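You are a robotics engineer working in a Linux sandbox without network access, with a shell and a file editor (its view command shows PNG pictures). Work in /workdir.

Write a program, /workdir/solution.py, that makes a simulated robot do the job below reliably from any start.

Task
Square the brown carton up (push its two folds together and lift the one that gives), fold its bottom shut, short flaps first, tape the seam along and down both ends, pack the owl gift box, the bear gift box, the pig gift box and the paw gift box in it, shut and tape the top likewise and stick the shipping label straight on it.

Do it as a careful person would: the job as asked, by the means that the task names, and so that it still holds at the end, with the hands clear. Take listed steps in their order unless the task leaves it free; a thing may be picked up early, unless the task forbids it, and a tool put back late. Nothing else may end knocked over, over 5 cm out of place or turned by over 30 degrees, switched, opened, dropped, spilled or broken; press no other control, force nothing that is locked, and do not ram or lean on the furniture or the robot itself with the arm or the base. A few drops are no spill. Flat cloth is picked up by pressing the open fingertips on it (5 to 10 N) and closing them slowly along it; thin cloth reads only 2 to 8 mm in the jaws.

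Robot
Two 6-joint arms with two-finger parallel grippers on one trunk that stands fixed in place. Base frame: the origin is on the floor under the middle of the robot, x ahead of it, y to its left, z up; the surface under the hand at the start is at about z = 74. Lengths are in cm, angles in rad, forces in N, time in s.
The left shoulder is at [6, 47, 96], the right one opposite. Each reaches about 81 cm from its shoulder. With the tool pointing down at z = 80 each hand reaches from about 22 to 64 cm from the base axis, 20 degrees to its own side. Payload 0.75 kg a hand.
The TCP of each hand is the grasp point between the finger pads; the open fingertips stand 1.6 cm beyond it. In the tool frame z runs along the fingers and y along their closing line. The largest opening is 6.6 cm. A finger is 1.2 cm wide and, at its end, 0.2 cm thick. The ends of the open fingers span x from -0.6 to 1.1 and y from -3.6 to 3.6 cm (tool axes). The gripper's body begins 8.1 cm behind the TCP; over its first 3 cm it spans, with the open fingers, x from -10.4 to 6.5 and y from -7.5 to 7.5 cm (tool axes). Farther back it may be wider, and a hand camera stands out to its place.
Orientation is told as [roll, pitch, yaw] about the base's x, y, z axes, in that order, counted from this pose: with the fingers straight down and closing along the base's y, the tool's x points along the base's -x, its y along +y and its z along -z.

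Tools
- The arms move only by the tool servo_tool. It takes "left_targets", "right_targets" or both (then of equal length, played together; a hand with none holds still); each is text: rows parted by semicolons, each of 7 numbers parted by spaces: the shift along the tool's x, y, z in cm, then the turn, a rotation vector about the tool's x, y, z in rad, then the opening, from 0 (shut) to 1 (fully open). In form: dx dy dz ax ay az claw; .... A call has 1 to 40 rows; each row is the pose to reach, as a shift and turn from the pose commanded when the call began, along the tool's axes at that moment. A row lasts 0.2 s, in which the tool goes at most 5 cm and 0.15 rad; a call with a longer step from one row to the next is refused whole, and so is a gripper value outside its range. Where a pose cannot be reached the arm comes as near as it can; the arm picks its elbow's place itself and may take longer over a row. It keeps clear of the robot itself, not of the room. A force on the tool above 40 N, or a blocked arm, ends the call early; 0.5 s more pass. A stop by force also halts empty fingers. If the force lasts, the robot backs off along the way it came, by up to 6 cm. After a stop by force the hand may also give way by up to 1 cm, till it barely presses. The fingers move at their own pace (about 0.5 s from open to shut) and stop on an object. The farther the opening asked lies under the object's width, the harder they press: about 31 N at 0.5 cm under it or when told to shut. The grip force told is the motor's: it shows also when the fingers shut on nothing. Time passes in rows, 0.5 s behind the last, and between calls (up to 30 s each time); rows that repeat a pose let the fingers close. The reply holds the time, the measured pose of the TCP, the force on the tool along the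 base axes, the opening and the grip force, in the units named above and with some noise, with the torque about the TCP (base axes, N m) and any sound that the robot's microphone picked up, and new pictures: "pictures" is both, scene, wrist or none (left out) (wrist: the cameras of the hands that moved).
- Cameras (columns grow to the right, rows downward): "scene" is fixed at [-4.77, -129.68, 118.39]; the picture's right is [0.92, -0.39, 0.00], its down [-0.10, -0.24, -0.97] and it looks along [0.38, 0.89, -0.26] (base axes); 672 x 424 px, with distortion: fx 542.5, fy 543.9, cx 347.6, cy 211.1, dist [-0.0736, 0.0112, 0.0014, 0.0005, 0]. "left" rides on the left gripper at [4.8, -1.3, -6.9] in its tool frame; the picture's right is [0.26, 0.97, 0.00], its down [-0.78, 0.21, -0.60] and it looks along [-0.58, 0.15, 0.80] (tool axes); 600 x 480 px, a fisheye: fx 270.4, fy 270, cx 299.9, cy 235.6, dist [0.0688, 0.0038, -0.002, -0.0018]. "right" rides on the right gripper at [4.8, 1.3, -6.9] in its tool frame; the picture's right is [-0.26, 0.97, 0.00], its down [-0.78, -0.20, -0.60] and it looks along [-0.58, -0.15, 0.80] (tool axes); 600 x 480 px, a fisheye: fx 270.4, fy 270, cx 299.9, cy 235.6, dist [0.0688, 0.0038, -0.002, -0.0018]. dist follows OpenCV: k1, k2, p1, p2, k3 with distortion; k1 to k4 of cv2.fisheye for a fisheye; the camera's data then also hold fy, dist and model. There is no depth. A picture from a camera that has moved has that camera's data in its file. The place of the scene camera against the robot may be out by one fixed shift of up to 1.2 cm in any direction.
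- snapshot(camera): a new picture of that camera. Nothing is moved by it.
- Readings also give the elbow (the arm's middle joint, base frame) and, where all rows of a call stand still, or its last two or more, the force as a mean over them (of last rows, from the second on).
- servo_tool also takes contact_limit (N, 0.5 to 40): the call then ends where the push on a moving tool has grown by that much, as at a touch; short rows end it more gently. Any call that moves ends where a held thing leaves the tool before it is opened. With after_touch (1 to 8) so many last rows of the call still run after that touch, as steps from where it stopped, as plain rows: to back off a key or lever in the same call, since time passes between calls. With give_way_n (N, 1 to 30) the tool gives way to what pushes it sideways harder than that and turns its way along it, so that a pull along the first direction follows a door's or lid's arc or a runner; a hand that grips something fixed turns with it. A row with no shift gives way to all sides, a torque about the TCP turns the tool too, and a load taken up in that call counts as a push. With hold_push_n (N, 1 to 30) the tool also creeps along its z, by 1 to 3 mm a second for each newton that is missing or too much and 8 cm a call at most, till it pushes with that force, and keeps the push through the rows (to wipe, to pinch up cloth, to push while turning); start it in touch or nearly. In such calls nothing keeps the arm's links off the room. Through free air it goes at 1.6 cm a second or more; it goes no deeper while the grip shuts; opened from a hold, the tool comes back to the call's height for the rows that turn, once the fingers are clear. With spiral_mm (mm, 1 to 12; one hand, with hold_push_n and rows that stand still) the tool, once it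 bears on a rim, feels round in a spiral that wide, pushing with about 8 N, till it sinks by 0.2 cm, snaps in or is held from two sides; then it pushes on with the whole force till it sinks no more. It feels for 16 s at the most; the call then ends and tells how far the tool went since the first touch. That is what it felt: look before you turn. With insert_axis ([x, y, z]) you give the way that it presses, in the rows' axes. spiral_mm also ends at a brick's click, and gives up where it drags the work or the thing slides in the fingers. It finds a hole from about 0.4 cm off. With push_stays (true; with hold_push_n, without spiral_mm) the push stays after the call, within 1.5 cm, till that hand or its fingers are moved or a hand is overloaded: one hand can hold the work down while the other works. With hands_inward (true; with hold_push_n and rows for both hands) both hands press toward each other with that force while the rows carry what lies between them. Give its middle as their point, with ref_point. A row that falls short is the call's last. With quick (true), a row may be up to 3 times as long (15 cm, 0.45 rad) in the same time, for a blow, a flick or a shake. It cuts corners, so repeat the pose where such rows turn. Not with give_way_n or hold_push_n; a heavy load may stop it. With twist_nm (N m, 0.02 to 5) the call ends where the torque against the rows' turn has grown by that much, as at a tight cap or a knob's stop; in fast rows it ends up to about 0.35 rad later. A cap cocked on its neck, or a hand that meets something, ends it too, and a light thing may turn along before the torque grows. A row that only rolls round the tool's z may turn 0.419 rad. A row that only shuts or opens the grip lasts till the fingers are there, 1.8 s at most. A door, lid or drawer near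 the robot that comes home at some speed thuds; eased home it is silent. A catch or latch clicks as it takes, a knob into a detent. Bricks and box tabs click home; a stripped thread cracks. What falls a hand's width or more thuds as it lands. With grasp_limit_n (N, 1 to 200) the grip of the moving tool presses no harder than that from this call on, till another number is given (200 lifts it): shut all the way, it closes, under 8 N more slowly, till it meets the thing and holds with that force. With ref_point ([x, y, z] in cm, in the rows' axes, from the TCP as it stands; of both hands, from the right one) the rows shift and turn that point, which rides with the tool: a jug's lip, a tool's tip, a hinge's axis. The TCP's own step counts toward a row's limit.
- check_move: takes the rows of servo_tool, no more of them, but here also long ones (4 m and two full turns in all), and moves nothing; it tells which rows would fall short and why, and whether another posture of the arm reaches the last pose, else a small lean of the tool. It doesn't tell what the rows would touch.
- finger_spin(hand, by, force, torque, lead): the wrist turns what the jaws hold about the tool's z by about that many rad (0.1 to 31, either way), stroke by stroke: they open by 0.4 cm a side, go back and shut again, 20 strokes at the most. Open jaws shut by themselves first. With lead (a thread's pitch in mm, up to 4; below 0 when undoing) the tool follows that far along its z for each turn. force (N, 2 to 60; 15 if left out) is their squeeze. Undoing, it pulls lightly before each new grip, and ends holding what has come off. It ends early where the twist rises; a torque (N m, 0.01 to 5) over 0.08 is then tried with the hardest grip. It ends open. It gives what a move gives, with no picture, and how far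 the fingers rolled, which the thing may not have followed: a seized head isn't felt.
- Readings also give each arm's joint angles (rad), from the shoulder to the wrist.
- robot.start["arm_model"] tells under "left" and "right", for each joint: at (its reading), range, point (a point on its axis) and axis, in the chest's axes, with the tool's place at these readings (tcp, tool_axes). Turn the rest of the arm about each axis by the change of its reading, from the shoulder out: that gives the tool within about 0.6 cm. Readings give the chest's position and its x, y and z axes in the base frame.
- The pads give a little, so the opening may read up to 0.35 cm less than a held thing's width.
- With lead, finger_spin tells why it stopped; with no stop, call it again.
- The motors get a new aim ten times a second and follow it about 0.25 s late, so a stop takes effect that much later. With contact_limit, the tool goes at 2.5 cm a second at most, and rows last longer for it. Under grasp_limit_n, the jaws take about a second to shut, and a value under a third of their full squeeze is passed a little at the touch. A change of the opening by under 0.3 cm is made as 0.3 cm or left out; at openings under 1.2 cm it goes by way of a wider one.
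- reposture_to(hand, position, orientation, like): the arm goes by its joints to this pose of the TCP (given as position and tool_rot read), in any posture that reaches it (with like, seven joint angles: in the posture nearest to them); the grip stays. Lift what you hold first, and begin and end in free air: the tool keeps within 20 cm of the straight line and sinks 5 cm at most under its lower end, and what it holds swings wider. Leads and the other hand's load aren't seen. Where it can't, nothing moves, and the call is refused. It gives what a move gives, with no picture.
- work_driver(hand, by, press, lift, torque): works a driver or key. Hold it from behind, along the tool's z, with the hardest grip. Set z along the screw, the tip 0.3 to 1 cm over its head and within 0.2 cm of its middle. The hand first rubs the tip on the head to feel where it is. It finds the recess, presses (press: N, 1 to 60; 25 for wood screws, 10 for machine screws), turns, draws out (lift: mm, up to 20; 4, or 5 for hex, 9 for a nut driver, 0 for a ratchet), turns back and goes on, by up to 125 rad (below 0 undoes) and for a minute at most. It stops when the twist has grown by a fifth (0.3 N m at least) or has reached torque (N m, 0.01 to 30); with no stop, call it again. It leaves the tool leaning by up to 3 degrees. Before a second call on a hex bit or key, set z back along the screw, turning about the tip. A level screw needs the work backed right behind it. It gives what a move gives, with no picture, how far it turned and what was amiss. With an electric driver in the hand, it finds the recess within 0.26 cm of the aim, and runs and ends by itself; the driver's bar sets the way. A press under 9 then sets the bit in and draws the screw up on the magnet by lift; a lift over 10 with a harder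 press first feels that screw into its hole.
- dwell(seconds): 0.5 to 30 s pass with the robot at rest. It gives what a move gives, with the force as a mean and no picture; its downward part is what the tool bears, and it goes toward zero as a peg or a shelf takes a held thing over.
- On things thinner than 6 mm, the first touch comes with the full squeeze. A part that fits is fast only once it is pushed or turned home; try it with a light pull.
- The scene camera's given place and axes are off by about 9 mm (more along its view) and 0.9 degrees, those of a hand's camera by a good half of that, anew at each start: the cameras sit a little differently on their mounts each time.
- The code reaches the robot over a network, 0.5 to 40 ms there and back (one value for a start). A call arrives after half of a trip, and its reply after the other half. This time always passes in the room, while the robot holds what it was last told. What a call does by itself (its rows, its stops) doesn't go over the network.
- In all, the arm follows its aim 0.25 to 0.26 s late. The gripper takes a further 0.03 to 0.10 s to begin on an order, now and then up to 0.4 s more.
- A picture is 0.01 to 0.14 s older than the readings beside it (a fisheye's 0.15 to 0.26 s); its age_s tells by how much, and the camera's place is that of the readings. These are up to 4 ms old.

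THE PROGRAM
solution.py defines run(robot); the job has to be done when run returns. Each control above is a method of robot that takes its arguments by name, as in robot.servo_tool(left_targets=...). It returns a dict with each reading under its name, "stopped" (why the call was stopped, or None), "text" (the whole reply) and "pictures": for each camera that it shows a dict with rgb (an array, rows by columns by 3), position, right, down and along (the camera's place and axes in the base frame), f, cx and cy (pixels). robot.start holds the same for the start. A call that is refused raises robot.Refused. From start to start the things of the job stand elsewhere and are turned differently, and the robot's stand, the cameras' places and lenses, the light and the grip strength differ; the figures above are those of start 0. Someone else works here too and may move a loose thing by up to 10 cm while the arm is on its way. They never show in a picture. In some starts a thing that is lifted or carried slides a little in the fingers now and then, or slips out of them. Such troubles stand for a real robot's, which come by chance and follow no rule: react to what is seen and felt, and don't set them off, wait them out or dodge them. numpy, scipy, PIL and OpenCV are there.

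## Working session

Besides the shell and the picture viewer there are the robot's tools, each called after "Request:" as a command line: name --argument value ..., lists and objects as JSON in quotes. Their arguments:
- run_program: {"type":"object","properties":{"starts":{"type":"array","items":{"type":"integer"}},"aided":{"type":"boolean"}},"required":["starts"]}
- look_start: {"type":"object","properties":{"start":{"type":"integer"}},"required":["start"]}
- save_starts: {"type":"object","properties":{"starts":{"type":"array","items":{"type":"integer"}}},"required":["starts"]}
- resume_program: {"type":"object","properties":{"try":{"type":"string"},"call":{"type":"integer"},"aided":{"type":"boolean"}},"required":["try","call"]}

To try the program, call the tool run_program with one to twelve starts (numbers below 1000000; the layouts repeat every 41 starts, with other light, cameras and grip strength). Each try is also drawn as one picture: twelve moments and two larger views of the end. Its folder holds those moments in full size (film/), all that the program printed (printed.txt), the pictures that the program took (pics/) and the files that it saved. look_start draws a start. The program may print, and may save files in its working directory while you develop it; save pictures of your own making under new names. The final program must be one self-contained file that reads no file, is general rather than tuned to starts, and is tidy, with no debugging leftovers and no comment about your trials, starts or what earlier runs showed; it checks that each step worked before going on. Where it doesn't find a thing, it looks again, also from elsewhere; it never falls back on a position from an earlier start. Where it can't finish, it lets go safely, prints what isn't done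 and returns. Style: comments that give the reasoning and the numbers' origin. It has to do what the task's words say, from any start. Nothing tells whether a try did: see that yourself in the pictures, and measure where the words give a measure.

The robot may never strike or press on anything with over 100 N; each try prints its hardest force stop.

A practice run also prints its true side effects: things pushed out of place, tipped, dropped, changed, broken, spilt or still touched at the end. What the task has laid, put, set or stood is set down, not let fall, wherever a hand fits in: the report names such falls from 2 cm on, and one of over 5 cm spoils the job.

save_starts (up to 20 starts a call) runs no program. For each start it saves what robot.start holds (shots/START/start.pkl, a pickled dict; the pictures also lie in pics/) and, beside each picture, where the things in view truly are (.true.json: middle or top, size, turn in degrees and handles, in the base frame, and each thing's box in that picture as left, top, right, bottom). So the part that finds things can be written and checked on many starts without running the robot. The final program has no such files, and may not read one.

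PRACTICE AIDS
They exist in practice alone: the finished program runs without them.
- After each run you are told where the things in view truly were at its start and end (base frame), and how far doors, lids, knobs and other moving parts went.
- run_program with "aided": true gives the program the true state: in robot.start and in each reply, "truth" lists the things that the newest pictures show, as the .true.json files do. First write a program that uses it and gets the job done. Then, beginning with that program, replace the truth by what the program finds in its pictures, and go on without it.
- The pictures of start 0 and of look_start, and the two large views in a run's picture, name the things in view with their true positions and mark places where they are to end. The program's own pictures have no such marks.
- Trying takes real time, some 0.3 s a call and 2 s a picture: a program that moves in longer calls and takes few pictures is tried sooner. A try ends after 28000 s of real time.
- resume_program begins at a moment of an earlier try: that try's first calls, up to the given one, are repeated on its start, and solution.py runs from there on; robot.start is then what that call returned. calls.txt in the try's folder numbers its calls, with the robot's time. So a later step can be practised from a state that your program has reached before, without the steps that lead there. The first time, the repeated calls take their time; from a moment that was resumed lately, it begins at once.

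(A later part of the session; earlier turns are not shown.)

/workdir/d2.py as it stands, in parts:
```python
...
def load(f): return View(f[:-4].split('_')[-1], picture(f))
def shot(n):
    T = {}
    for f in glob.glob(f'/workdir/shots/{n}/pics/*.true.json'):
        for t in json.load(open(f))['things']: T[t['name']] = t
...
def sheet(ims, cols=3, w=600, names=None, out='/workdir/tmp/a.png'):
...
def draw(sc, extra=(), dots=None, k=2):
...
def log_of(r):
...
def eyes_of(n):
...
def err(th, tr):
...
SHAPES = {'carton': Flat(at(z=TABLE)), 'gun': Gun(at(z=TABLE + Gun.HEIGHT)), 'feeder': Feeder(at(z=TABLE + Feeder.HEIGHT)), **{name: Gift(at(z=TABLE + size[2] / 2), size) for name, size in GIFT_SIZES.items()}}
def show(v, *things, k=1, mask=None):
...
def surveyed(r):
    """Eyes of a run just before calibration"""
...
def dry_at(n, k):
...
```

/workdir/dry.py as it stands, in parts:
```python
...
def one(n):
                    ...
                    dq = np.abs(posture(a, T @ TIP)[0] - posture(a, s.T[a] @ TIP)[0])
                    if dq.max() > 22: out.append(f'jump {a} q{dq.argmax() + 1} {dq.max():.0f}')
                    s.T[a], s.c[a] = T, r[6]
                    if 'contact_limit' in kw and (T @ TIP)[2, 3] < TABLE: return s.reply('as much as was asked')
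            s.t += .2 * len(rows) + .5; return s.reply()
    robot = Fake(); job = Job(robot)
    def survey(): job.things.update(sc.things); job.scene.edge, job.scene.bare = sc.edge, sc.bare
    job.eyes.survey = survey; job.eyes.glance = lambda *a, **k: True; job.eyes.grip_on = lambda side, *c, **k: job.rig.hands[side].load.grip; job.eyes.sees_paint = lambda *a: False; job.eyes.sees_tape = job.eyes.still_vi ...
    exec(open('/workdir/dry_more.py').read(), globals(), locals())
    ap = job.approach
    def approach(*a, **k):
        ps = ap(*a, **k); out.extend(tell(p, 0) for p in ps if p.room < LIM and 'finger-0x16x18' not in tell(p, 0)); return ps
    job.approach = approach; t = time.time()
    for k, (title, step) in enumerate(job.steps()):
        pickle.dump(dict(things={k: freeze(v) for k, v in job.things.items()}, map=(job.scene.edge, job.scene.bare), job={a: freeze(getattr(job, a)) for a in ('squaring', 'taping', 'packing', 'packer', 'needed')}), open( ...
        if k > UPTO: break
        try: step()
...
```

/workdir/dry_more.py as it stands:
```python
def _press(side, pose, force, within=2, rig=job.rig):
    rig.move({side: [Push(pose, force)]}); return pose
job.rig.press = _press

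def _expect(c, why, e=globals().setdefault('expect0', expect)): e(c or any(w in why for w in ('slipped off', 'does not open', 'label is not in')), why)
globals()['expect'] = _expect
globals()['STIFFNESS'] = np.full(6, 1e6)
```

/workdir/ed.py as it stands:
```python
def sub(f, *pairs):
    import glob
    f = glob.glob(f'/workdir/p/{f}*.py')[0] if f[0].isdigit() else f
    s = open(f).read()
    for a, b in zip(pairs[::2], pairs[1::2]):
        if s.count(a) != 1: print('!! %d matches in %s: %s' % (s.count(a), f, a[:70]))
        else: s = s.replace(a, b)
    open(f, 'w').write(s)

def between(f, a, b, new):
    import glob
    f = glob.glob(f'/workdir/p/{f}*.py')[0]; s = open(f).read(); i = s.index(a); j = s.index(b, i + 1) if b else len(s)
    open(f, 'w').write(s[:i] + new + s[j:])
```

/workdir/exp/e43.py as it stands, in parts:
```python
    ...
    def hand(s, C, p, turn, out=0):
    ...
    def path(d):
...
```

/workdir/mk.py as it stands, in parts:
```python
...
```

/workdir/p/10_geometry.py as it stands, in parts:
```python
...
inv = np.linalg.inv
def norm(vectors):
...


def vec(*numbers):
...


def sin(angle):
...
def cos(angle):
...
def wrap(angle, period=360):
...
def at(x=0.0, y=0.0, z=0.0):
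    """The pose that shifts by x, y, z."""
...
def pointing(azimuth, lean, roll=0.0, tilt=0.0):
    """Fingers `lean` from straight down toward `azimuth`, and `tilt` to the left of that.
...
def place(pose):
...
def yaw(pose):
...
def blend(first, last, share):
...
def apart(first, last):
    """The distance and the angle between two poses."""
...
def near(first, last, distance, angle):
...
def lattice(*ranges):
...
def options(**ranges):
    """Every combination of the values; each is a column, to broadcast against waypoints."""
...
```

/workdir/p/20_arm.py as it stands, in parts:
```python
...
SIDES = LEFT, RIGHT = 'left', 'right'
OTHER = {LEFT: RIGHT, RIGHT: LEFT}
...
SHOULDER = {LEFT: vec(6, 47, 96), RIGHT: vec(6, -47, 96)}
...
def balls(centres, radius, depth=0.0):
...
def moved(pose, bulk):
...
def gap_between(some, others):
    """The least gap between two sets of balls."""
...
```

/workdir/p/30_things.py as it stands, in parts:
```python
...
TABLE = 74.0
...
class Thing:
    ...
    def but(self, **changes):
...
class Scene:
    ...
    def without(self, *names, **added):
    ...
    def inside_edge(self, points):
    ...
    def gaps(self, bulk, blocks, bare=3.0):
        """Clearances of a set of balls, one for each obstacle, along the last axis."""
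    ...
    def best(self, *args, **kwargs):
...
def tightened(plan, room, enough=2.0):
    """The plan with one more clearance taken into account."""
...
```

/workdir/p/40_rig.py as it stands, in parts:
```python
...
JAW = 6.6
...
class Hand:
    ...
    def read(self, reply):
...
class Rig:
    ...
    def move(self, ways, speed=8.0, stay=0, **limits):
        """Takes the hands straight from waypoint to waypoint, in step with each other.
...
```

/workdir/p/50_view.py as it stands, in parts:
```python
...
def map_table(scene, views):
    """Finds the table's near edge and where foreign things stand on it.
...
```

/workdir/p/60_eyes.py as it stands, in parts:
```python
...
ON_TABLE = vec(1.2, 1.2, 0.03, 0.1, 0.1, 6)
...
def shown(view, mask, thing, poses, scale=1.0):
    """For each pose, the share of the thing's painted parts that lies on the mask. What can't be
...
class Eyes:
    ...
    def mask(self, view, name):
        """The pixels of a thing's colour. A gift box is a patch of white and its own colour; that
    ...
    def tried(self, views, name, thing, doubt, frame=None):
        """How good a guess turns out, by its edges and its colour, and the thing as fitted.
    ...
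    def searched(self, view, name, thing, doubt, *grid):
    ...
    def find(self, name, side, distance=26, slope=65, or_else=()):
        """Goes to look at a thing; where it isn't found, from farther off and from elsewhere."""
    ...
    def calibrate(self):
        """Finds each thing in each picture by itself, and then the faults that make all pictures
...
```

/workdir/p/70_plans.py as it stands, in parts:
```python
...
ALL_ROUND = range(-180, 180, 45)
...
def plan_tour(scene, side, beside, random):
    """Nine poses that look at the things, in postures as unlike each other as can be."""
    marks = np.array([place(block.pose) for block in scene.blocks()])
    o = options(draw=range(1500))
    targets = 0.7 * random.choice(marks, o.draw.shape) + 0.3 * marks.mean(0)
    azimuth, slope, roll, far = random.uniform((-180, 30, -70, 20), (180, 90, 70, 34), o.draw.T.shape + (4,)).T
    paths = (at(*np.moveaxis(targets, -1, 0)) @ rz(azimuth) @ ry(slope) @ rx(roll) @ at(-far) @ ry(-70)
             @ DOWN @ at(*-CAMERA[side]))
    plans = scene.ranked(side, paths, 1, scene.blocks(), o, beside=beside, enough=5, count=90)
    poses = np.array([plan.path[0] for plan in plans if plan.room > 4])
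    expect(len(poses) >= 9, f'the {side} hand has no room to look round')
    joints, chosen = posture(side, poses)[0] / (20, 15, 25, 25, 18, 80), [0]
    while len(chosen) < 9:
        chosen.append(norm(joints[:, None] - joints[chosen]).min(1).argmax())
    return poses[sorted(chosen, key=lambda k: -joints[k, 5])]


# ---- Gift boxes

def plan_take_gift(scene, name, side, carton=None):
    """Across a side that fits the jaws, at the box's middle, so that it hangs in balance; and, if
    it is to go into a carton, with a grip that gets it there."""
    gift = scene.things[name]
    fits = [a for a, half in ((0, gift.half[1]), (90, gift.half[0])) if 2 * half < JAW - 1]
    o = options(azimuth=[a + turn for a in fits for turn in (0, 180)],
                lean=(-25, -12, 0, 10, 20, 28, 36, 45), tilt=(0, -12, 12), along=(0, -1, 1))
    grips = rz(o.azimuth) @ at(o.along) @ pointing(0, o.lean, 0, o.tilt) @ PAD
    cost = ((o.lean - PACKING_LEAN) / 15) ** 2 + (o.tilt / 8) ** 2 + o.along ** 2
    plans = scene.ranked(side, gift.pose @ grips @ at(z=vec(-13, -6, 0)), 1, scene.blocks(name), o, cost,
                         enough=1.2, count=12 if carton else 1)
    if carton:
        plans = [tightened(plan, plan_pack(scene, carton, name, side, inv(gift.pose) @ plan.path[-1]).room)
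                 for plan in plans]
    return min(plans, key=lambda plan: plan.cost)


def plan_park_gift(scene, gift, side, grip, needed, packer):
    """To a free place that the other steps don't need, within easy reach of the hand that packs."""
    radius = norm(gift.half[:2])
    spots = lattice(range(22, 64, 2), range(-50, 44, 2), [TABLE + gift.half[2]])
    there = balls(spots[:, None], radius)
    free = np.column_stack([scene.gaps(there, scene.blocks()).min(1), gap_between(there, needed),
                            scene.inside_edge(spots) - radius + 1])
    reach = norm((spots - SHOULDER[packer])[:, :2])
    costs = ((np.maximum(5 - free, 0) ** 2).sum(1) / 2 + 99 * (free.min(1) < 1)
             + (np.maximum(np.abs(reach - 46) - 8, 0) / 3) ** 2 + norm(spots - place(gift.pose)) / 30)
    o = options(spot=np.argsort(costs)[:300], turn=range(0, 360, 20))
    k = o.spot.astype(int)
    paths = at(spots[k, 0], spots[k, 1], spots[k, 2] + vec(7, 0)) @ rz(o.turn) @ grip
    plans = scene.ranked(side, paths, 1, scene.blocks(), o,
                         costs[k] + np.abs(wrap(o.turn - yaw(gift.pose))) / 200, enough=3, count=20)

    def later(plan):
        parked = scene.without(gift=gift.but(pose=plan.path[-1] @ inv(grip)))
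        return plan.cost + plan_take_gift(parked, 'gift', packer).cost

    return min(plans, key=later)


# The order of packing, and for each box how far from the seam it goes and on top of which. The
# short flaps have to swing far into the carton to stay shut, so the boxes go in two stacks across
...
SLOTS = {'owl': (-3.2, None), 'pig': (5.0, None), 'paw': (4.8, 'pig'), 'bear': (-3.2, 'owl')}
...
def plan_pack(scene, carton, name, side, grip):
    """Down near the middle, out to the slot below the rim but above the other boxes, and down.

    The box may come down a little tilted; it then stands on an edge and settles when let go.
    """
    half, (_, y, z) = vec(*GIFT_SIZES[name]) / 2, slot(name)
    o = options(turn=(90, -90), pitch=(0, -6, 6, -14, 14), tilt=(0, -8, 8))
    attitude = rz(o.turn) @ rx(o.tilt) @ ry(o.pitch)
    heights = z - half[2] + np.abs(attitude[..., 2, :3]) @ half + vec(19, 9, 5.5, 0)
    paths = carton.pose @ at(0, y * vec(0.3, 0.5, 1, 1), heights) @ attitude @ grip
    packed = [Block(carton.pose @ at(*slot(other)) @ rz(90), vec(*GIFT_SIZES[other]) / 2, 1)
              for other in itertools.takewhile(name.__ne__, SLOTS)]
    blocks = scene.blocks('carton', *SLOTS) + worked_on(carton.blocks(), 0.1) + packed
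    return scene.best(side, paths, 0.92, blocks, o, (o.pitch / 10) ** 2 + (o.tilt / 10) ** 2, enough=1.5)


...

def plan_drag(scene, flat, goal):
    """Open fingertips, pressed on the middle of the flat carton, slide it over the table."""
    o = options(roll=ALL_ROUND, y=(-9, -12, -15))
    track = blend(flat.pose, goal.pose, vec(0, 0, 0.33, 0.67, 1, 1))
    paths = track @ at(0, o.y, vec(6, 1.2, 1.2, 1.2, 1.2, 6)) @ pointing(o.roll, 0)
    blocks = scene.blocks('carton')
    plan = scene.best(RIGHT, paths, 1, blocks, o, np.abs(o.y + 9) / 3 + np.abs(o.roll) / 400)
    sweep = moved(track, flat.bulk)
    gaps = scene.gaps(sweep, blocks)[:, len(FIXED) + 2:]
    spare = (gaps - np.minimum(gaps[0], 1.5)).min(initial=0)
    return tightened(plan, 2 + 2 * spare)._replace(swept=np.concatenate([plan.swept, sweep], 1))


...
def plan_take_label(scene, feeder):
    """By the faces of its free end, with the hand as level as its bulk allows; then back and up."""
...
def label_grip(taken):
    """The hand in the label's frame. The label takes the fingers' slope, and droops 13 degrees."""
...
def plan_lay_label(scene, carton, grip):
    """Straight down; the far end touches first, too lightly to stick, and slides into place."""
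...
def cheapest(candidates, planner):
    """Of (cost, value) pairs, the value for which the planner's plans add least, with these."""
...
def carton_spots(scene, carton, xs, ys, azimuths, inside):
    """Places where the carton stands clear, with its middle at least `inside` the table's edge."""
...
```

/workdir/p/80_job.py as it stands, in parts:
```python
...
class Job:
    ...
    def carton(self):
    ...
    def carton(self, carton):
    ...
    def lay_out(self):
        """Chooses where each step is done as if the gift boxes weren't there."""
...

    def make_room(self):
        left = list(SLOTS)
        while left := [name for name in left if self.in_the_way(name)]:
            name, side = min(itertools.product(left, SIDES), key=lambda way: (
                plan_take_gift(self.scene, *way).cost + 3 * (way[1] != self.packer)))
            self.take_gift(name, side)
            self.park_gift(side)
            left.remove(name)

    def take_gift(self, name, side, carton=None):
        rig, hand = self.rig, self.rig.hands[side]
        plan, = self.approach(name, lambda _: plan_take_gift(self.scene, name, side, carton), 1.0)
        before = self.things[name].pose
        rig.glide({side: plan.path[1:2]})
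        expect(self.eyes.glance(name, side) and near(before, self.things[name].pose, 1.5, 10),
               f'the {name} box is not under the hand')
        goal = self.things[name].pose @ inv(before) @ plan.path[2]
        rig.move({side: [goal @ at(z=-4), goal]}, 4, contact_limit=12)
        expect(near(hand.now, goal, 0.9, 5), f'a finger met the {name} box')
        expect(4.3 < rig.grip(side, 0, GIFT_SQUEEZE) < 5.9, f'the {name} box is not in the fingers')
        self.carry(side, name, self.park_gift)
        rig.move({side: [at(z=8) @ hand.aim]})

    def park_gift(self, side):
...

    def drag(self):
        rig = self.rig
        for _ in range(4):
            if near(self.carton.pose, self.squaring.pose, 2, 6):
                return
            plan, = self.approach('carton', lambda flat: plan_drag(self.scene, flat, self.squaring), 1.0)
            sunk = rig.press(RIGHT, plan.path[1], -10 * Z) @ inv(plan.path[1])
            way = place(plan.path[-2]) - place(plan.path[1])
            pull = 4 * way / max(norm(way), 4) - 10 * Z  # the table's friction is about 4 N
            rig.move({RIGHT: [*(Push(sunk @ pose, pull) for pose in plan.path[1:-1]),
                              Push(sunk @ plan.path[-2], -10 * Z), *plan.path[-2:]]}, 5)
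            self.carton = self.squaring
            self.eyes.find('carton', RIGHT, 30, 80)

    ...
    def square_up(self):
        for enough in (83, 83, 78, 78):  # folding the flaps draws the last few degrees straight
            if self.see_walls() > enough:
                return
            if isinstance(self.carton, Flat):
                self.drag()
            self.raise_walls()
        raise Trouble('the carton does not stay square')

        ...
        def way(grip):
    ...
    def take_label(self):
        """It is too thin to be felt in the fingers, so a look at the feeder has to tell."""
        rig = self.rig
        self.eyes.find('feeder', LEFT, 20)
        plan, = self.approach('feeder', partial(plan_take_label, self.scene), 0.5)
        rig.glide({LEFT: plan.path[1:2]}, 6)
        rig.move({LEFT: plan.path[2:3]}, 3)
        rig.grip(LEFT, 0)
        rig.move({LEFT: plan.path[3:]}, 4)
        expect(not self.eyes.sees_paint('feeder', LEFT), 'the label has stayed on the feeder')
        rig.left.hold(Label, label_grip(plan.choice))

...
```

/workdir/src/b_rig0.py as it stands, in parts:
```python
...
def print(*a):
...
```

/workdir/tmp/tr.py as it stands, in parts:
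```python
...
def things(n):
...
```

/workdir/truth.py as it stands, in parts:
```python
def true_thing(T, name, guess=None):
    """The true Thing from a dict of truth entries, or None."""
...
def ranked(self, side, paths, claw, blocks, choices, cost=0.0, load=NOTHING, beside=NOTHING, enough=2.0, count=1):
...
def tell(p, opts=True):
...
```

View /workdir/tmp/a.png

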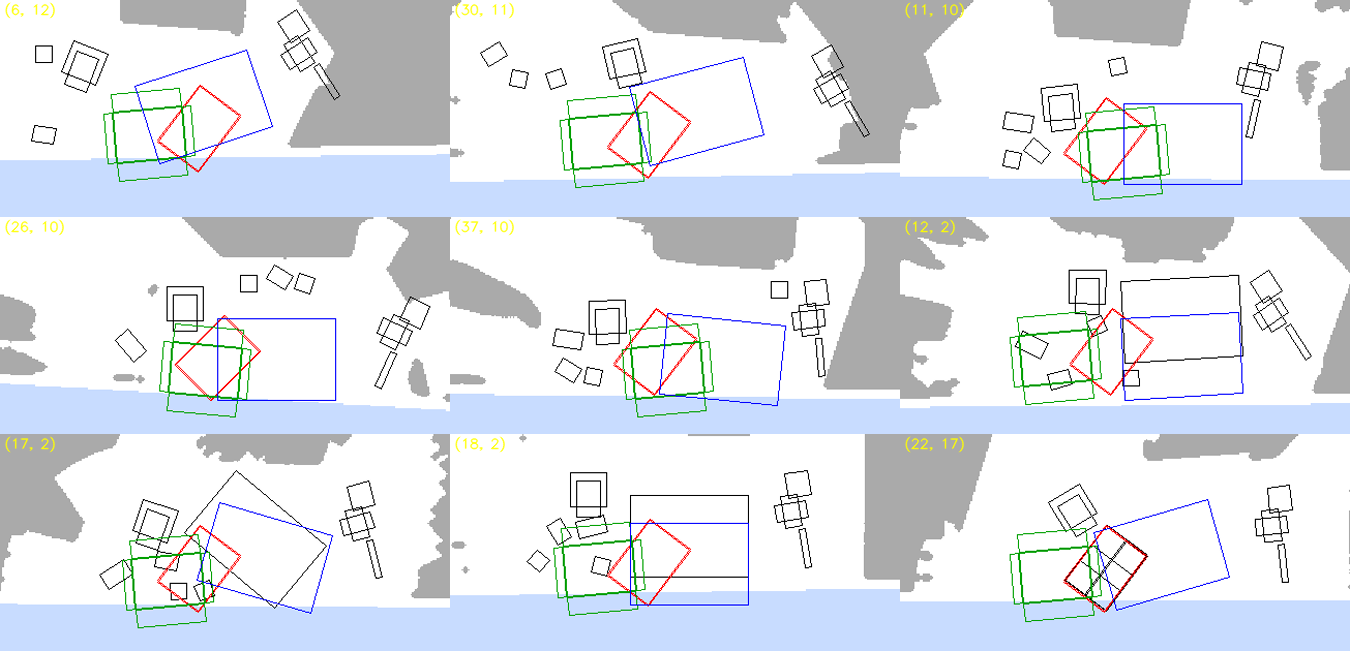

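```bash
cd /workdir && export OMP_NUM_THREADS=1 OPENBLAS_NUM_THREADS=1; cat > tmp/e.py <<'E'
from ed import *
between('70', "def plan_park_gift(", "    o = options(spot=", '''def plan_park_gift(scene, gift, side, grip, needed, packer):
    """To a free place that the other steps don't need, within easy reach of the hand that packs.
    The other hand may also choose a needed place, from which the box is then moved on."""
    radius = norm(gift.half[:2])
    spots = lattice(range(22, 64, 2), range(-50, 44, 2), [TABLE + gift.half[2]])
    there = balls(spots[:, None], radius)
    free = np.array([scene.gaps(there, scene.blocks()).min(1), scene.inside_edge(spots) - radius + 1,
                     gap_between(there, needed)])
    crowded, outside, in_the_way = np.maximum(5 - free, 0) ** 2 / 2 + 99 * (free < 1)
    reach = norm(spots[:, None, :2] - [SHOULDER[side][:2], SHOULDER[packer][:2]])
    costs = (crowded + outside + np.minimum(in_the_way, 999 if side == packer else 4)
             + (np.maximum(np.abs(reach - 46).max(1) - 8, 0) / 3) ** 2 + norm(spots - place(gift.pose)) / 30)
''')
sub('70', "o = options(turn=(90, -90), pitch=", "o = options(turn=range(-90, 181, 90 if half[0] == half[1] else 180),\n                pitch=")
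between('70', "def plan_drag(", "    sweep = moved(track, flat.bulk)", '''def plan_drag(scene, carton, goal):
    """Open fingertips, pressed on the middle of the flat or taped carton, slide it over the table."""
    middle = at(0, -9, 1.2) if isinstance(carton, Flat) else at(z=0.3)
    o = options(roll=ALL_ROUND, y=(0, -3, -6) if isinstance(carton, Flat) else [0])
    track = blend(carton.pose, goal.pose, vec(0, 0, 0.33, 0.67, 1, 1))
    paths = track @ middle @ at(0, o.y, vec(5, 0, 0, 0, 0, 5)) @ pointing(o.roll, 0)
    blocks = scene.blocks('carton')
    plan = scene.best(RIGHT, paths, 1, blocks, o, np.abs(o.y) / 3 + np.abs(o.roll) / 400)
''')
sub('70', "sweep = moved(track, flat.bulk)", "sweep = moved(track, carton.bulk)")
open('/workdir/p/70_plans.py','a').write('''
def choose_labelling_spot(scene, carton):
    """Where the carton stands, or else the nearest place that leaves the way to the feeder free."""
    def plans(spot):
        there = scene.without(carton=spot)
        yield (taken := plan_take_label(there, scene.things['feeder']))
        yield plan_lay_label(there, spot, label_grip(taken.choice))
        if spot is not carton:
            yield plan_drag(scene, carton, spot)

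    x, y, _ = place(carton.pose)
    spots = carton_spots(scene, carton, x + np.arange(-8, 5, 2), y + np.arange(-16, 9, 2), [yaw(carton.pose)], 6)
    return cheapest([(0, carton), *((cost + 8 + apart(spot.pose, carton.pose)[0] / 8, spot)
                                    for cost, spot in spots)], plans)

''')
between('80', "    def make_room(self):", "    def take_gift(", '''    def make_room(self):
        """A box that the packing hand can't take is first passed to it by the other one."""
        ways = list(itertools.product(SLOTS, SIDES))
        while ways := [way for way in ways if self.in_the_way(way[0])]:
            name, side = min(ways, key=lambda way: (
                plan_take_gift(self.scene, *way).cost + 3 * (way[1] != self.packer)))
            self.take_gift(name, side)
            self.park_gift(side)
            ways = [way for way in ways if way not in ((name, side), (name, OTHER[self.packer]))]

''')
sub('80', "    def drag(self):", "    def drag(self, goal):", "if near(self.carton.pose, self.squaring.pose, 2, 6):", "if near(self.carton.pose, goal.pose, 2, 6):",
"lambda flat: plan_drag(self.scene, flat, self.squaring)", "lambda carton: plan_drag(self.scene, carton, goal)",
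"            self.carton = self.squaring\n", "            self.carton = goal\n", "                self.drag()", "                self.drag(self.squaring)",
"""        self.eyes.find('feeder', LEFT, 20)
""", """        self.eyes.find('feeder', LEFT, 20)
        self.drag(choose_labelling_spot(self.scene, self.carton)[0])
""")
E
PYTHONPATH=. python3 tmp/e.py; timeout 550 python3 dry.py "[6,30,11,26,37,12,17,18,22]" -0.1 | cut -c1-260
```

```text
6 left 949s cpu 36: 
30 left 1013s cpu 30: 
11 right 1097s cpu 34: take_gift/r -0.1 finger-7x5x3@2
26 right 556s cpu 25: take_gift/r -0.1 finger-bench@2, square/l -0.8 other, bend/l -0.5 rail-0x22x8@9, take_gift/r -1.1 rail-0x16x8@1, TROUBLE 10 a finger met the owl box < pack take_gift _expect
37 right 1076s cpu 36: 
12 left 1011s cpu 33: bend/l -0.5 rail-0x22x8@8
17 left 1023s cpu 30: 
18 left 51s cpu 24: TROUBLE 2 a finger met the bear box < make_room take_gift _expect
22 left 1017s cpu 29: 
```

```bash
cd /workdir && export OMP_NUM_THREADS=1 OPENBLAS_NUM_THREADS=1; python3 - <<'E'
exec(open('d2.py').read())
ims=[]
for n,k in ((26,2),(26,3),(18,2)):
    j=dry_at(n,k); ims.append(draw(j.scene,(j.taping,j.packing,j.squaring),j.needed,k=4)[60:-50,60:-60])
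    print(n,k,{g:(place(j.things[g].pose)[:2].round().tolist(),round(yaw(j.things[g].pose))) for g in SLOTS})
    for g in ('owl','bear'):
        for s in SIDES: print('  ',g,tell(plan_take_gift(j.scene.without('paw','pig') if n==18 else j.scene,g,s)))
ims.append(shot(26)[0]['pictures']['left']['rgb'][::-1,::-1])
sheet(ims,4,420)
E
```

```text
26 2 {'owl': ([38.0, 4.0], -123), 'pig': ([53.0, -15.0], -13), 'paw': ([25.0, -2.0], 66), 'bear': ([26.0, 10.0], 73)}
   owl take_gift/l 0.7 finger-11x12x7@2 azim=0 lean=28 tilt=0 alon=0
   owl take_gift/r 0.2 finger-11x8x0@2 azim=180 lean=36 tilt=0 alon=0
   bear take_gift/l 1.1 body-foreign@2 azim=180 lean=20 tilt=0 alon=0
   bear take_gift/r -0.1 finger-bench@2 azim=0 lean=20 tilt=0 alon=0
26 3 {'owl': ([38.0, 14.0], -140), 'pig': ([58.0, -42.0], -20), 'paw': ([58.0, -24.0], 0), 'bear': ([60.0, -34.0], 60)}
   owl take_gift/l 4.0 finger-table@2 azim=0 lean=28 tilt=0 alon=0
   owl take_gift/r 1.4 rail-foreign@2 azim=180 lean=36 tilt=0 alon=0
   bear take_gift/l -28.7 reach@2 azim=180 lean=45 tilt=12 alon=-1
   bear take_gift/r 1.9 finger-5x5x3@2 azim=0 lean=28 tilt=0 alon=0
18 2 {'owl': ([50.0, 11.0], 104), 'pig': ([37.0, 7.0], -16), 'paw': ([38.0, 28.0], -40), 'bear': ([48.0, 21.0], -149)}
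   owl take_gift/l -0.3 finger-11x8x0@2 azim=180 lean=45 tilt=0 alon=-1
   owl take_gift/r -2.7 reach@2 azim=0 lean=28 tilt=-12 alon=-1
   bear take_gift/l 0.7 finger-11x8x0@2 azim=0 lean=28 tilt=0 alon=0
   bear take_gift/r -4.9 reach@2 azim=180 lean=45 tilt=12 alon=-1
```

View /workdir/tmp/a.png

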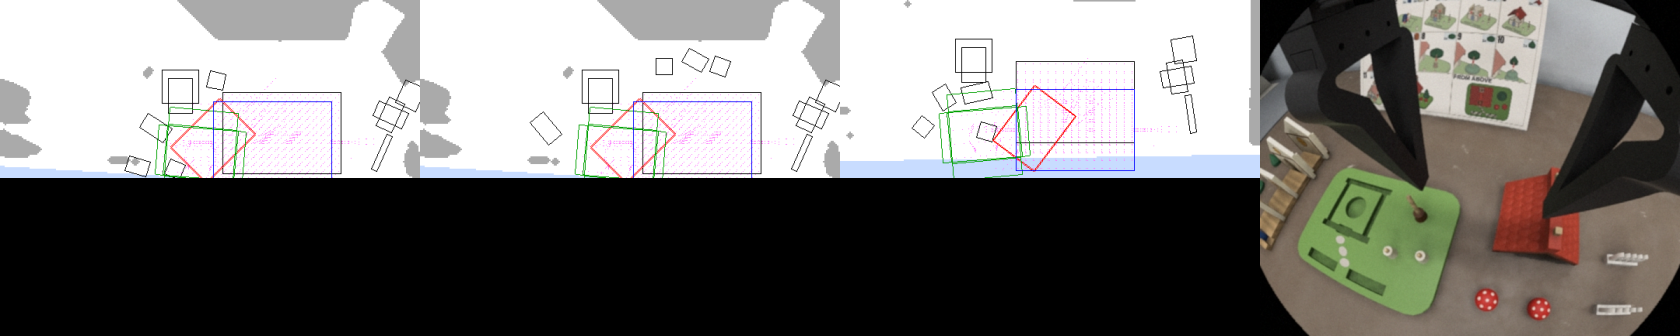

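```bash
cd /workdir && export OMP_NUM_THREADS=1 OPENBLAS_NUM_THREADS=1; cat > tmp/e.py <<'E'
from ed import *
between('70', "    plans = scene.ranked(side, paths, 1, scene.blocks(), o,\n                         costs[k]", "# The order of packing", '''    plans = scene.ranked(side, paths, 1, scene.blocks(), o,
                         costs[k] + np.abs(wrap(o.turn - yaw(gift.pose))) / 200, enough=3, count=400)

    def later(plan):
        taking = plan_take_gift(scene.without(gift=gift.but(pose=plan.path[-1] @ inv(grip))), 'gift', packer)
        yield tightened(taking, 6 * taking.room, 3)

    return cheapest([(plan.cost, plan) for plan in plans], later)[0]


''')
sub('70', "tilt=(0, -12, 12), along=(0, -1, 1))", "tilt=(0, -12, 12), along=vec(0, -0.25, 0.25, -0.5, 0.5) * gift.half[0])",
"def plan_park_gift(", '''def plan_lift(scene, hand):
    """Straight up, or first aside if the box lies under the label or a flap."""
    o = options(aside=(0, 2, 4), azimuth=ALL_ROUND)
    aside = o.aside * vec(0.5, 1, 1, 1, 1)
    paths = at(aside * cos(o.azimuth), aside * sin(o.azimuth), vec(0.8, 1.2, 3, 5, 8)) @ hand.aim
    return scene.best(hand.side, paths, hand.width / JAW, scene.blocks(), o, o.aside / 10, hand.load.bulk, enough=1)


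def plan_park_gift(''')
sub('80', "        rig.move({side: [at(z=8) @ hand.aim]})\n", "        rig.move({side: plan_lift(self.scene, hand).path})\n")
sub('/workdir/dry_more.py', "'slipped off'", "'slipped off', 'a finger met'")
E
PYTHONPATH=. python3 tmp/e.py; timeout 550 python3 dry.py "[26,18,11,37]" -0.1 | cut -c1-260
```

```text
26 right 1060s cpu 28: take_gift/r -0.1 finger-bench@2, square/l -0.8 other, bend/l -0.5 rail-0x22x8@9
18 left 1001s cpu 28: take_gift/l -0.1 finger-11x8x0@2
11 right 1116s cpu 33: 
37 right 1103s cpu 36: 
```

```bash
cd /workdir && python3 mk.py quiet=1; cat > s.sh <<'E'
#!/bin/bash
# s.sh RUN: the notable lines of each try
cd /workdir; for d in runs/$1_*; do echo "--- $d"; grep -v "== \|heard snap\|heard rip\|faults\|bend/\|grip gun [01]\.[0189]" $d/out.txt | grep -v "^ *[0-9]* carton \[" | cut -c1-${2:-150} | head -${3:-14}; done
E
chmod +x s.sh
```

```text
(no output)
```

Request:
run_program --starts '[2,6,7,11,12,18,22,26]' --aided true

```text
start 2: the simulator could not run this start; take another

start 6: the simulator could not run this start; take another

start 7: the simulator could not run this start; take another

start 11: the simulator could not run this start; take another

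start 12: the program ran to its end; ended at 242 s after 157 calls; force stops 0; side effects: none; picture: runs/082_start12/film.png
truly, at the start (base frame, cm): owl gift box middle [38.2, 13.8, 76.1], turned -116.0 degrees; brown carton inside top [41.6, -26.9, 82.3], turned -87.0 degrees; bear gift box middle [27.1, 4.7, 75.6], turned 105.0 degrees; pig gift box middle [44.4, -7.4, 75.7], turned 113.0 degrees; paw gift box middle [27.5, -18.2, 75.4], turned 1.0 degrees; shipping label middle [53.9, -4.2, 81.5], turned -91.0 degrees; brown carton back bottom flap middle [37.8, -43.1, 75.1], turned to 0.0 degrees (shut 90.0, open 0.0); brown carton back wall middle [46.9, -42.6, 75.1], turned to 178.0 degrees (shut 90.0, open 0.0); brown carton right bottom flap middle [38.3, -46.1, 74.5], turned to -0.0 degrees (shut 90.0, open 0.0); brown carton right wall middle [47.1, -45.6, 74.5], turned to 2.0 degrees (shut 90.0, open 0.0); brown carton front bottom flap middle [36.9, -27.1, 74.2], turned to 0.0 degrees (shut 90.0, open 0.0); brown carton back top flap middle [56.0, -42.1, 75.1], turned to 0.0 degrees (shut 90.0, open 0.0); brown carton left bottom flap middle [37.1, -24.1, 74.8], turned to 0.0 degrees (shut 90.0, open 0.0); brown carton left wall middle [45.9, -23.6, 74.8], turned to 2.0 degrees (shut 90.0, open 0.0); brown carton left top flap middle [54.6, -23.1, 74.8], turned to 0.0 degrees (shut 90.0, open 0.0); red tape gun middle [46.8, -64.6, 76.9], turned 33.0 degrees
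truly, at the end (base frame, cm): owl gift box middle [38.2, 13.8, 76.1], turned -116.0 degrees; brown carton inside top [41.6, -26.9, 82.3], turned -87.0 degrees; bear gift box middle [27.1, 4.7, 75.6], turned 105.0 degrees; pig gift box middle [44.4, -7.4, 75.7], turned 113.0 degrees; paw gift box middle [27.5, -18.2, 75.4], turned 1.0 degrees; shipping label middle [53.9, -4.2, 81.5], turned -91.0 degrees; little owl middle [26.5, 36.0, 75.9], turned -90.0 degrees; picket fence middle [34.5, 37.5, 75.9], turned -90.0 degrees; brown carton back bottom flap middle [37.8, -43.1, 75.1], turned to 0.0 degrees (shut 90.0, open 0.0); picket fence middle [42.0, 36.0, 75.9], turned -90.0 degrees; brown carton right bottom flap middle [38.3, -46.1, 74.5], turned to -0.0 degrees (shut 90.0, open 0.0); cottage roof middle [46.0, 50.5, 78.3], turned -90.0 degrees; brown carton front bottom flap middle [36.9, -27.1, 74.2], turned to 0.0 degrees (shut 90.0, open 0.0); brown carton left bottom flap middle [37.1, -24.1, 74.8], turned to 0.0 degrees (shut 90.0, open 0.0); brown carton back wall middle [46.9, -42.6, 75.1], turned to 178.0 degrees (shut 90.0, open 0.0); brown carton right wall middle [47.1, -45.6, 74.5], turned to 2.0 degrees (shut 90.0, open 0.0)
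truly, parts that move: brown carton back bottom flap turns from 90 (shut) to 0 (open) degrees: 0 at the start, 0 to 0 on the way, 0 at the end; brown carton back wall turns from 90 (shut) to 0 (open) degrees: 178 at the start, 178 to 178 on the way, 178 at the end; brown carton right bottom flap turns from 90 (shut) to 0 (open) degrees: -0 at the start, -0 to -0 on the way, -0 at the end; brown carton right wall turns from 90 (shut) to 0 (open) degrees: 2 at the start, 2 to 2 on the way, 2 at the end; brown carton front bottom flap turns from 90 (shut) to 0 (open) degrees: 0 at the start, 0 to 0 on the way, 0 at the end; brown carton back top flap turns from 90 (shut) to 0 (open) degrees: 0 at the start, 0 to 0 on the way, 0 at the end; brown carton left bottom flap turns from 90 (shut) to 0 (open) degrees: 0 at the start, 0 to 0 on the way, 0 at the end; brown carton left wall turns from 90 (shut) to 0 (open) degrees: 2 at the start, 2 to 2 on the way, 2 at the end
Could not find the things: not found: carton
Could not find the things: not found: carton
Could not find the things: not found: carton
Not done: find the things; lay the work out; make room; square the carton up; stand it up; fold the short bottom flaps; fold the long bottom flaps; tape the bottom; turn it over; open its top; pack the owl gift box; pack the pig gift box; pack the paw gift box; pack the bear gift box; fold the short top flaps; fold the long top flaps; tape the top; take the label; lay the label on; press the label down

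start 18: the simulator could not run this start; take another

start 22: the simulator could not run this start; take another

start 26: the simulator could not run this start; take another
```

```bash
cd /workdir; ./s.sh 082
```

```text
--- runs/082_start11
--- runs/082_start12
   74 TROUBLE not found: carton < survey:2520 survey:1303
  152 TROUBLE not found: carton < survey:2520 survey:1303
  236 TROUBLE not found: carton < survey:2520 survey:1303
  242 real 725 s, 112 calls, 48 pictures
--- runs/082_start18
--- runs/082_start2
--- runs/082_start22
--- runs/082_start26
--- runs/082_start6
--- runs/082_start7grep: runs/082_start11/out.txt: No such file or directory
grep: runs/082_start18/out.txt: No such file or directory
grep: runs/082_start2/out.txt: No such file or directory
grep: runs/082_start22/out.txt: No such file or directory
grep: runs/082_start26/out.txt: No such file or directory
grep: runs/082_start6/out.txt: No such file or directory
grep: runs/082_start7/out.txt: No such file or directory
```

```bash
cd /workdir && export OMP_NUM_THREADS=1 OPENBLAS_NUM_THREADS=1; ls runs/082_start2 runs/082_start6; df -h /workdir | tail -1; free -g | head -2; du -sh runs; python3 - <<'E'
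exec(open('d2.py').read())
L=log_of((82,12)); E,T=eyes_of(12); tr=true_thing(T,'flat')
V=E.views[:2]+[load(s['file']) for s in L['shots'][:18] if s['file'] and 'right' in s['file']][1:8]
ims=[]
for v in V[1:]:
    g=E.searched(v,'carton',SHAPES['carton'],ON_TABLE,range(20,72),range(-85,45),np.arange(0,180,10)-90)
    g2=E.tried([v],'carton',tr,ON_TABLE)
    print(round(g.merit,2),err(g.thing,tr),round(g2.merit,2),err(g2.thing,tr),shown(v,E.mask(v,'carton'),tr,tr.pose))
    ims.append(show(v,g.thing,mask=E.mask(v,'carton')*.5)[::-1,::-1])
print(E.casts)
sheet(ims[:6],3,500)
E
```

```text
runs/082_start2:
pics
printed.txt
solution.py

runs/082_start6:
pics
printed.txt
solution.py
/dev/vda        252G  3.0G   79G   4% /
               total        used        free      shared  buff/cache   available
Mem:               3           0           3           0           0           3
1.3G	runs
0 [-46.09  26.66  -3.06] 0.72 [-0.52  2.5   1.02] 0.02222222
0 [-46.09  26.66  -3.06] 0.5 [-0.66  2.49 -0.81] 2.2947788e-06
0 [-46.09  26.66  -3.06] 0.49 [-0.71  2.48  2.11] 0.00019139051
0 [-46.09  26.66  -3.06] 0.55 [-0.17  2.15  3.18] 0.16666667
0.36 [  4.74 -34.81  -8.5 ] 0.7 [0.16 1.31 1.58] 0.000100046396
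0 [-46.09  26.66  -3.06] 0.63 [-0.29  1.96  2.22] -2.9802322e-08
0.37 [-19.17 -40.34 -63.06] 0.75 [-0.15  1.53  3.53] 0.03333333
0 [-46.09  26.66  -3.06] 0.45 [-1.16  2.55  1.32] 4.5895576e-06
{'left': array([ 0.07, -0.06,  4.93], dtype=float32), 'right': array([ 0.1 , -0.23,  5.17], dtype=float32), 'scene': array([ 0.06, -0.09,  4.81], dtype=float32)}
```

View /workdir/tmp/a.png

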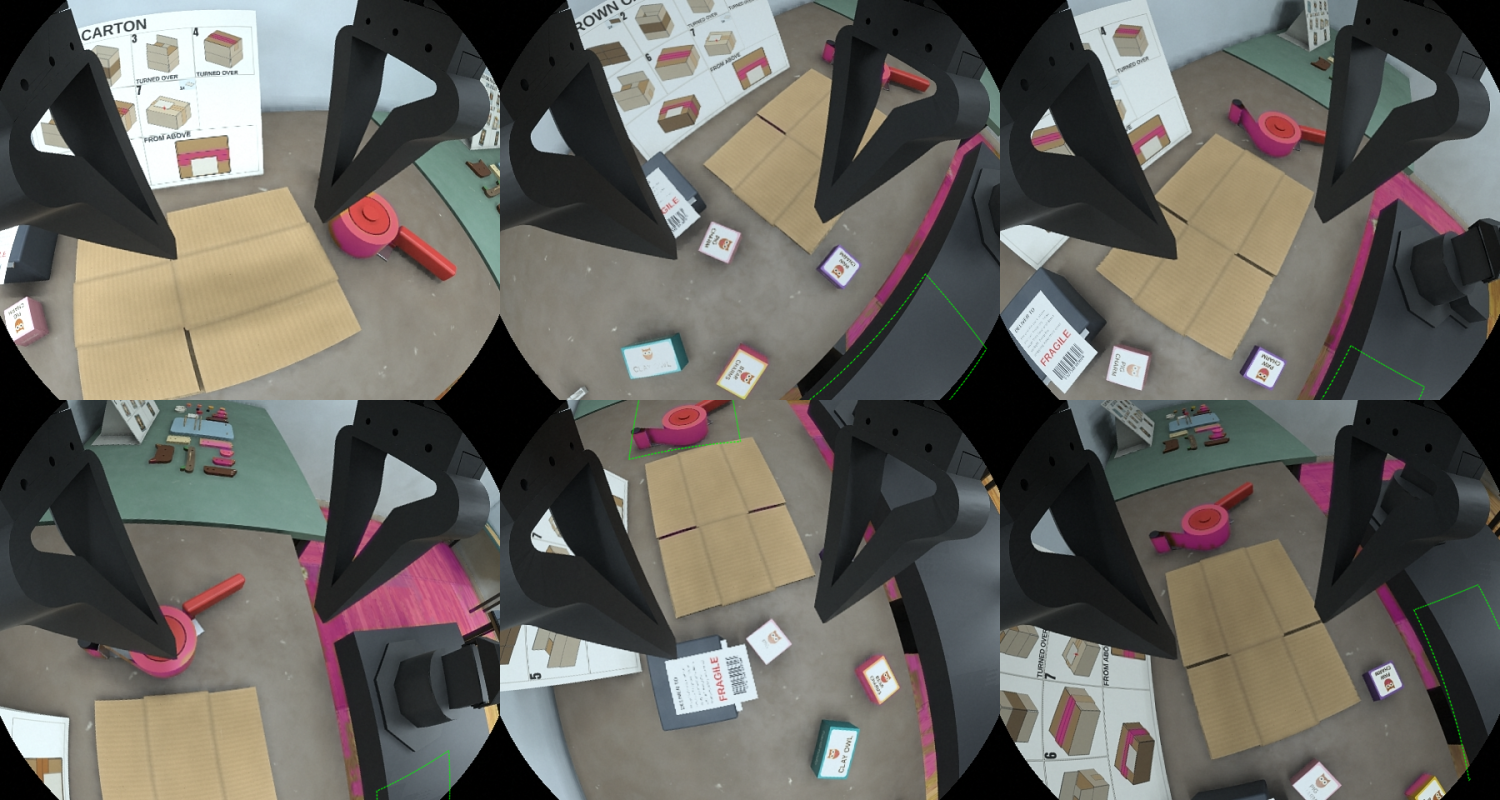

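```bash
cd /workdir && export OMP_NUM_THREADS=1 OPENBLAS_NUM_THREADS=1; dmesg 2>/dev/null | tail -3 | cut -c1-200; cat /sys/fs/cgroup/memory.events 2>/dev/null; for s in 2 6 7 11 18 22 26; do ls runs/082_start$s/pics | wc -l; done | xargs; cat runs/082_start2/printed.txt | tail -3; sed -n 1,68p p/50_view.py; /usr/bin/time -f %MkB python3 dry.py "[0]" 0 2
```

```text
56 52 52 52 52 54 52
# ==== Seeing ======================================================================================

class View:
    """One picture and its camera, whose frame has x to the right, y down and z ahead."""

    def __init__(self, camera, picture, arms=NOTHING):
        self.camera, self.rgb = camera, np.asarray(picture['rgb'])
        u, _, vt = np.linalg.svd(np.column_stack([picture[k] for k in ('right', 'down', 'along')]))
        self.pose = at(*picture['position'])
        self.pose[:3, :3] = u @ vt
        self.focal = vec(picture['f'], picture.get('fy', picture['f']))
        self.centre = vec(picture['cx'], picture['cy'])
        # Either kind of lens as a table: a ray's angle from the axis, and its radius in the picture.
        k = vec(*picture.get('dist', [0] * 5))
        if picture.get('model') == 'fisheye':
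            self.angles = np.linspace(0, 1.5, 300)
            self.radii = self.angles * np.polyval([*k[::-1], 1], self.angles ** 2)
        else:
            self.angles = np.linspace(0, 0.95, 300)
            self.radii = np.tan(self.angles) * np.polyval([k[1], k[0], 1], np.tan(self.angles) ** 2)
        # Red and blue against green, and brightness. In logarithms, shade changes only the last.
        r, g, b = np.moveaxis(np.log(cv2.GaussianBlur(np.float32(self.rgb), (0, 0), 0.8) + 8), -1, 0)
        self.colour = np.dstack([r - g, b - g, (r + g + b) / 3])
        self.clear = ~self.hidden_by(arms)
        # The colour's change from pixel to pixel, scaled so that 1 stands well out of the grain.
        slopes = np.array(np.gradient(self.colour * np.float32((1.5, 1.5, 1)), axis=(1, 0)))
        self.slopes = slopes / max(1.5 * np.median(norm(slopes)[:, self.clear]), 0.012)

    def project(self, points, pose=None):
        p = apply(inv(self.pose if pose is None else pose), points)
        radius = norm(p[..., :2]) + 1e-9
        scale = np.interp(np.arctan2(radius, p[..., 2]), self.angles, self.radii) / radius
        return p[..., :2] * scale[..., None] * self.focal + self.centre

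    def rays(self, pixels):
        """Unit vectors through pixels, in the camera's frame."""
        flat = (pixels - self.centre) / self.focal
        radius = norm(flat)[..., None] + 1e-9
        angle = np.interp(radius, self.radii, self.angles)
        return np.concatenate([flat / radius * np.sin(angle), np.cos(angle)], -1)

    @staticmethod
    def sample(image, pixels):
        """The image's values at these pixels, 0 outside it."""
        count = pixels.size // 2
        rows = np.resize(np.float32(pixels), (count // 256 + 1, 256, 2))
        values = cv2.remap(np.asarray(image, np.float32), rows, None, cv2.INTER_LINEAR)
        return values.reshape(len(rows) * 256, -1)[:count].reshape(pixels.shape[:-1] + image.shape[2:])

    def covered_by(self, bulk):
        """The pixels that these balls cover."""
        rows, columns = self.rgb.shape[:2]
        rays = self.rays(np.dstack(np.meshgrid(np.arange(2, columns, 4), np.arange(2, rows, 4))))
        centres = apply(inv(self.pose), bulk[:, :3])
        limits = np.sqrt(np.maximum(norm(centres) ** 2 - bulk[:, 3] ** 2, 0))
        return cv2.resize(np.uint8((rays @ centres.T > limits).any(-1)), (columns, rows)) > 0

    def hidden_by(self, arms):
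        """The dark grey pixels where the arms should be, and those beyond the lens's rim."""
        rows, columns = self.rgb.shape[:2]
        distance = norm(arms[:, :3] - place(self.pose))
        arms = balls(arms[:, :3], arms[:, 3] + 0.5 + 0.05 * distance)[distance > arms[:, 3] + 2]
        dark = self.colour[..., 2] < np.percentile(self.colour[..., 2], 70) - 0.55
        dark &= norm(self.colour[..., :2]) < 0.3
        rim = self.rays(np.dstack(np.meshgrid(range(columns), range(rows))))[..., 2] < cos(60)
        return ndimage.binary_dilation(self.covered_by(arms) & dark | rim, iterations=5, border_value=1)

bash: /usr/bin/time: No such file or directory
```

```bash
cd /workdir && export OMP_NUM_THREADS=1 OPENBLAS_NUM_THREADS=1; ls -l --time-style=full-iso runs/082_start{2,6,26}/pics | grep -v json | awk '{print $7,$9}' | grep -B1 "^ *$" | cut -c1-8,19-40 | xargs;  ls -l --time-style=full-iso runs/082_start{2,6,12,26}/printed.txt | awk '{print $7}' | xargs; sed -n 69,128p p/50_view.py; python3 - <<'E'
exec(open('d2.py').read())
import resource
def m(tag): print(tag, resource.getrusage(0).ru_maxrss//1024,'MB', round(time.process_time(),1),'s')
m('start'); E,T=surveyed((81,3)); m('views'); E.calibrate(); m('cal'); map_table(E.scene,E.views); m('map')
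j=Job(SimpleNamespace(Refused=KeyError,start=shot(3)[0])); j.things.update(E.scene.things); j.scene.edge,j.scene.bare=E.scene.edge,E.scene.bare; j.lay_out(); m('lay'); j.in_the_way('owl'); m('way')
E
```

```text
-- 00:00:00 099_left.png -- 00:00:00 088_left.png
07:40:34.418081418 07:28:16.054050275 07:28:29.017441984 07:28:14.268636625
def robust_fit(terms, values, guess, scale):
    """Least squares that go on from a guess and leave out the values far from it."""
    for _ in range(8):
        misses = ((values - guess) / scale).reshape(len(values), -1)
        weights = np.maximum(1 - norm(misses) ** 2, 1e-3)
        factors = np.linalg.lstsq((terms.T * weights).T, (values.T * weights).T, rcond=1e-3)[0]
        guess = terms @ factors
    return factors


def map_table(scene, views):
    """Finds the table's near edge and where foreign things stand on it.

    A cell is taken if many of the views show another colour than the table's at it or next to it;
    that also finds thin upright things. Lamps of different colours tint the table unevenly, so its
    colour is fitted as a smooth field, to the ground amid the job's things.
    """
    cells = np.dstack([*np.meshgrid(MAP_X, MAP_Y, indexing='ij'), np.full(scene.bare.shape, TABLE)])
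    x, y = (cells[..., 0] - 45) / 30, cells[..., 1] / 50
    terms = np.dstack([np.ones_like(x), x, y, x * y / 3, x * x / 3, y * y / 3])
    known = np.vstack([moved(b.pose, filling(b.half + 1, 1.6)) for b in scene.blocks()])
    marks = np.array([place(b.pose) for b in scene.blocks()])
    amid = cv2.fillConvexPoly(np.zeros(x.shape, np.uint8), cv2.convexHull(
        np.int32(2 * (marks[:, [1, 0]] - (MAP_Y[0], MAP_X[0])))), 1) > 0
    near = ndimage.distance_transform_edt(~amid) < 20
    bare, behind, other = (np.zeros(x.shape, bool) for _ in range(3))
    votes, voters = np.zeros((2, *x.shape))
    for view in views:
        pixels = view.project(cells)
        colour = view.sample(cv2.medianBlur(view.colour, 3), pixels)
        clear = view.sample(view.clear, pixels) > 0.99
        covered = view.sample(view.covered_by(known), pixels) > 0
        if view.camera in SIDES:  # a hand's tilt is too uncertain for flat angles
            clear &= norm(cells - place(view.pose)) < 1.7 * (view.pose[2, 3] - TABLE)
        ground = near & clear & ~covered
        if ground.sum() > 1000:
            scale = vec(0.09, 0.13, 0.6)
            off = colour - terms @ robust_fit(terms[ground], colour[ground],
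                                              np.median(colour[ground], 0), scale)
            alike = (norm(off / scale) < 1) & (off[..., 2] < 0.35)
            bare |= clear & ~covered & ndimage.binary_opening(alike, iterations=2)
            other |= clear & ~covered & ~alike
            behind |= clear & covered
            steep = clear & ~covered & (view.camera in SIDES)
            votes += steep & (ndimage.uniform_filter(np.float32(steep & ~alike), 7) > 0.1)
            voters += steep
    patches = ndimage.label(bare | behind | amid)[0]
    bare &= np.isin(patches, patches[amid])
    first = bare.argmax(0)
    rims = [j for j, i in enumerate(first) if other[max(i - 4, 0):i, j].any() and MAP_X[i] < 40]
    expect(len(rims) > 30, 'the near edge of the table is not seen')
    edge = MAP_X[first[rims]]
    scene.edge = robust_fit(np.vander(MAP_Y[rims], 2), edge, np.percentile(edge, 35), 5.0)
    free = bare | behind | amid | (scene.inside_edge(cells) < 3)
    free = ~ndimage.binary_opening(~free, iterations=2, border_value=1)
    ours = np.min([gap_to_block(balls(cells[:, :, None], 4), block) for block in scene.blocks()], 0) < 0
    free &= (votes <= 0.3 * voters) | ours | amid | (scene.inside_edge(cells) < 4)
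    scene.bare = (ndimage.distance_transform_edt(free) - ndimage.distance_transform_edt(~free)) / 2


start 87 MB 0.3 s
views 419 MB 1.8 s
cal 422 MB 18.9 s
map 483 MB 19.5 s
lay 607 MB 48.2 s
way 607 MB 48.2 s
```

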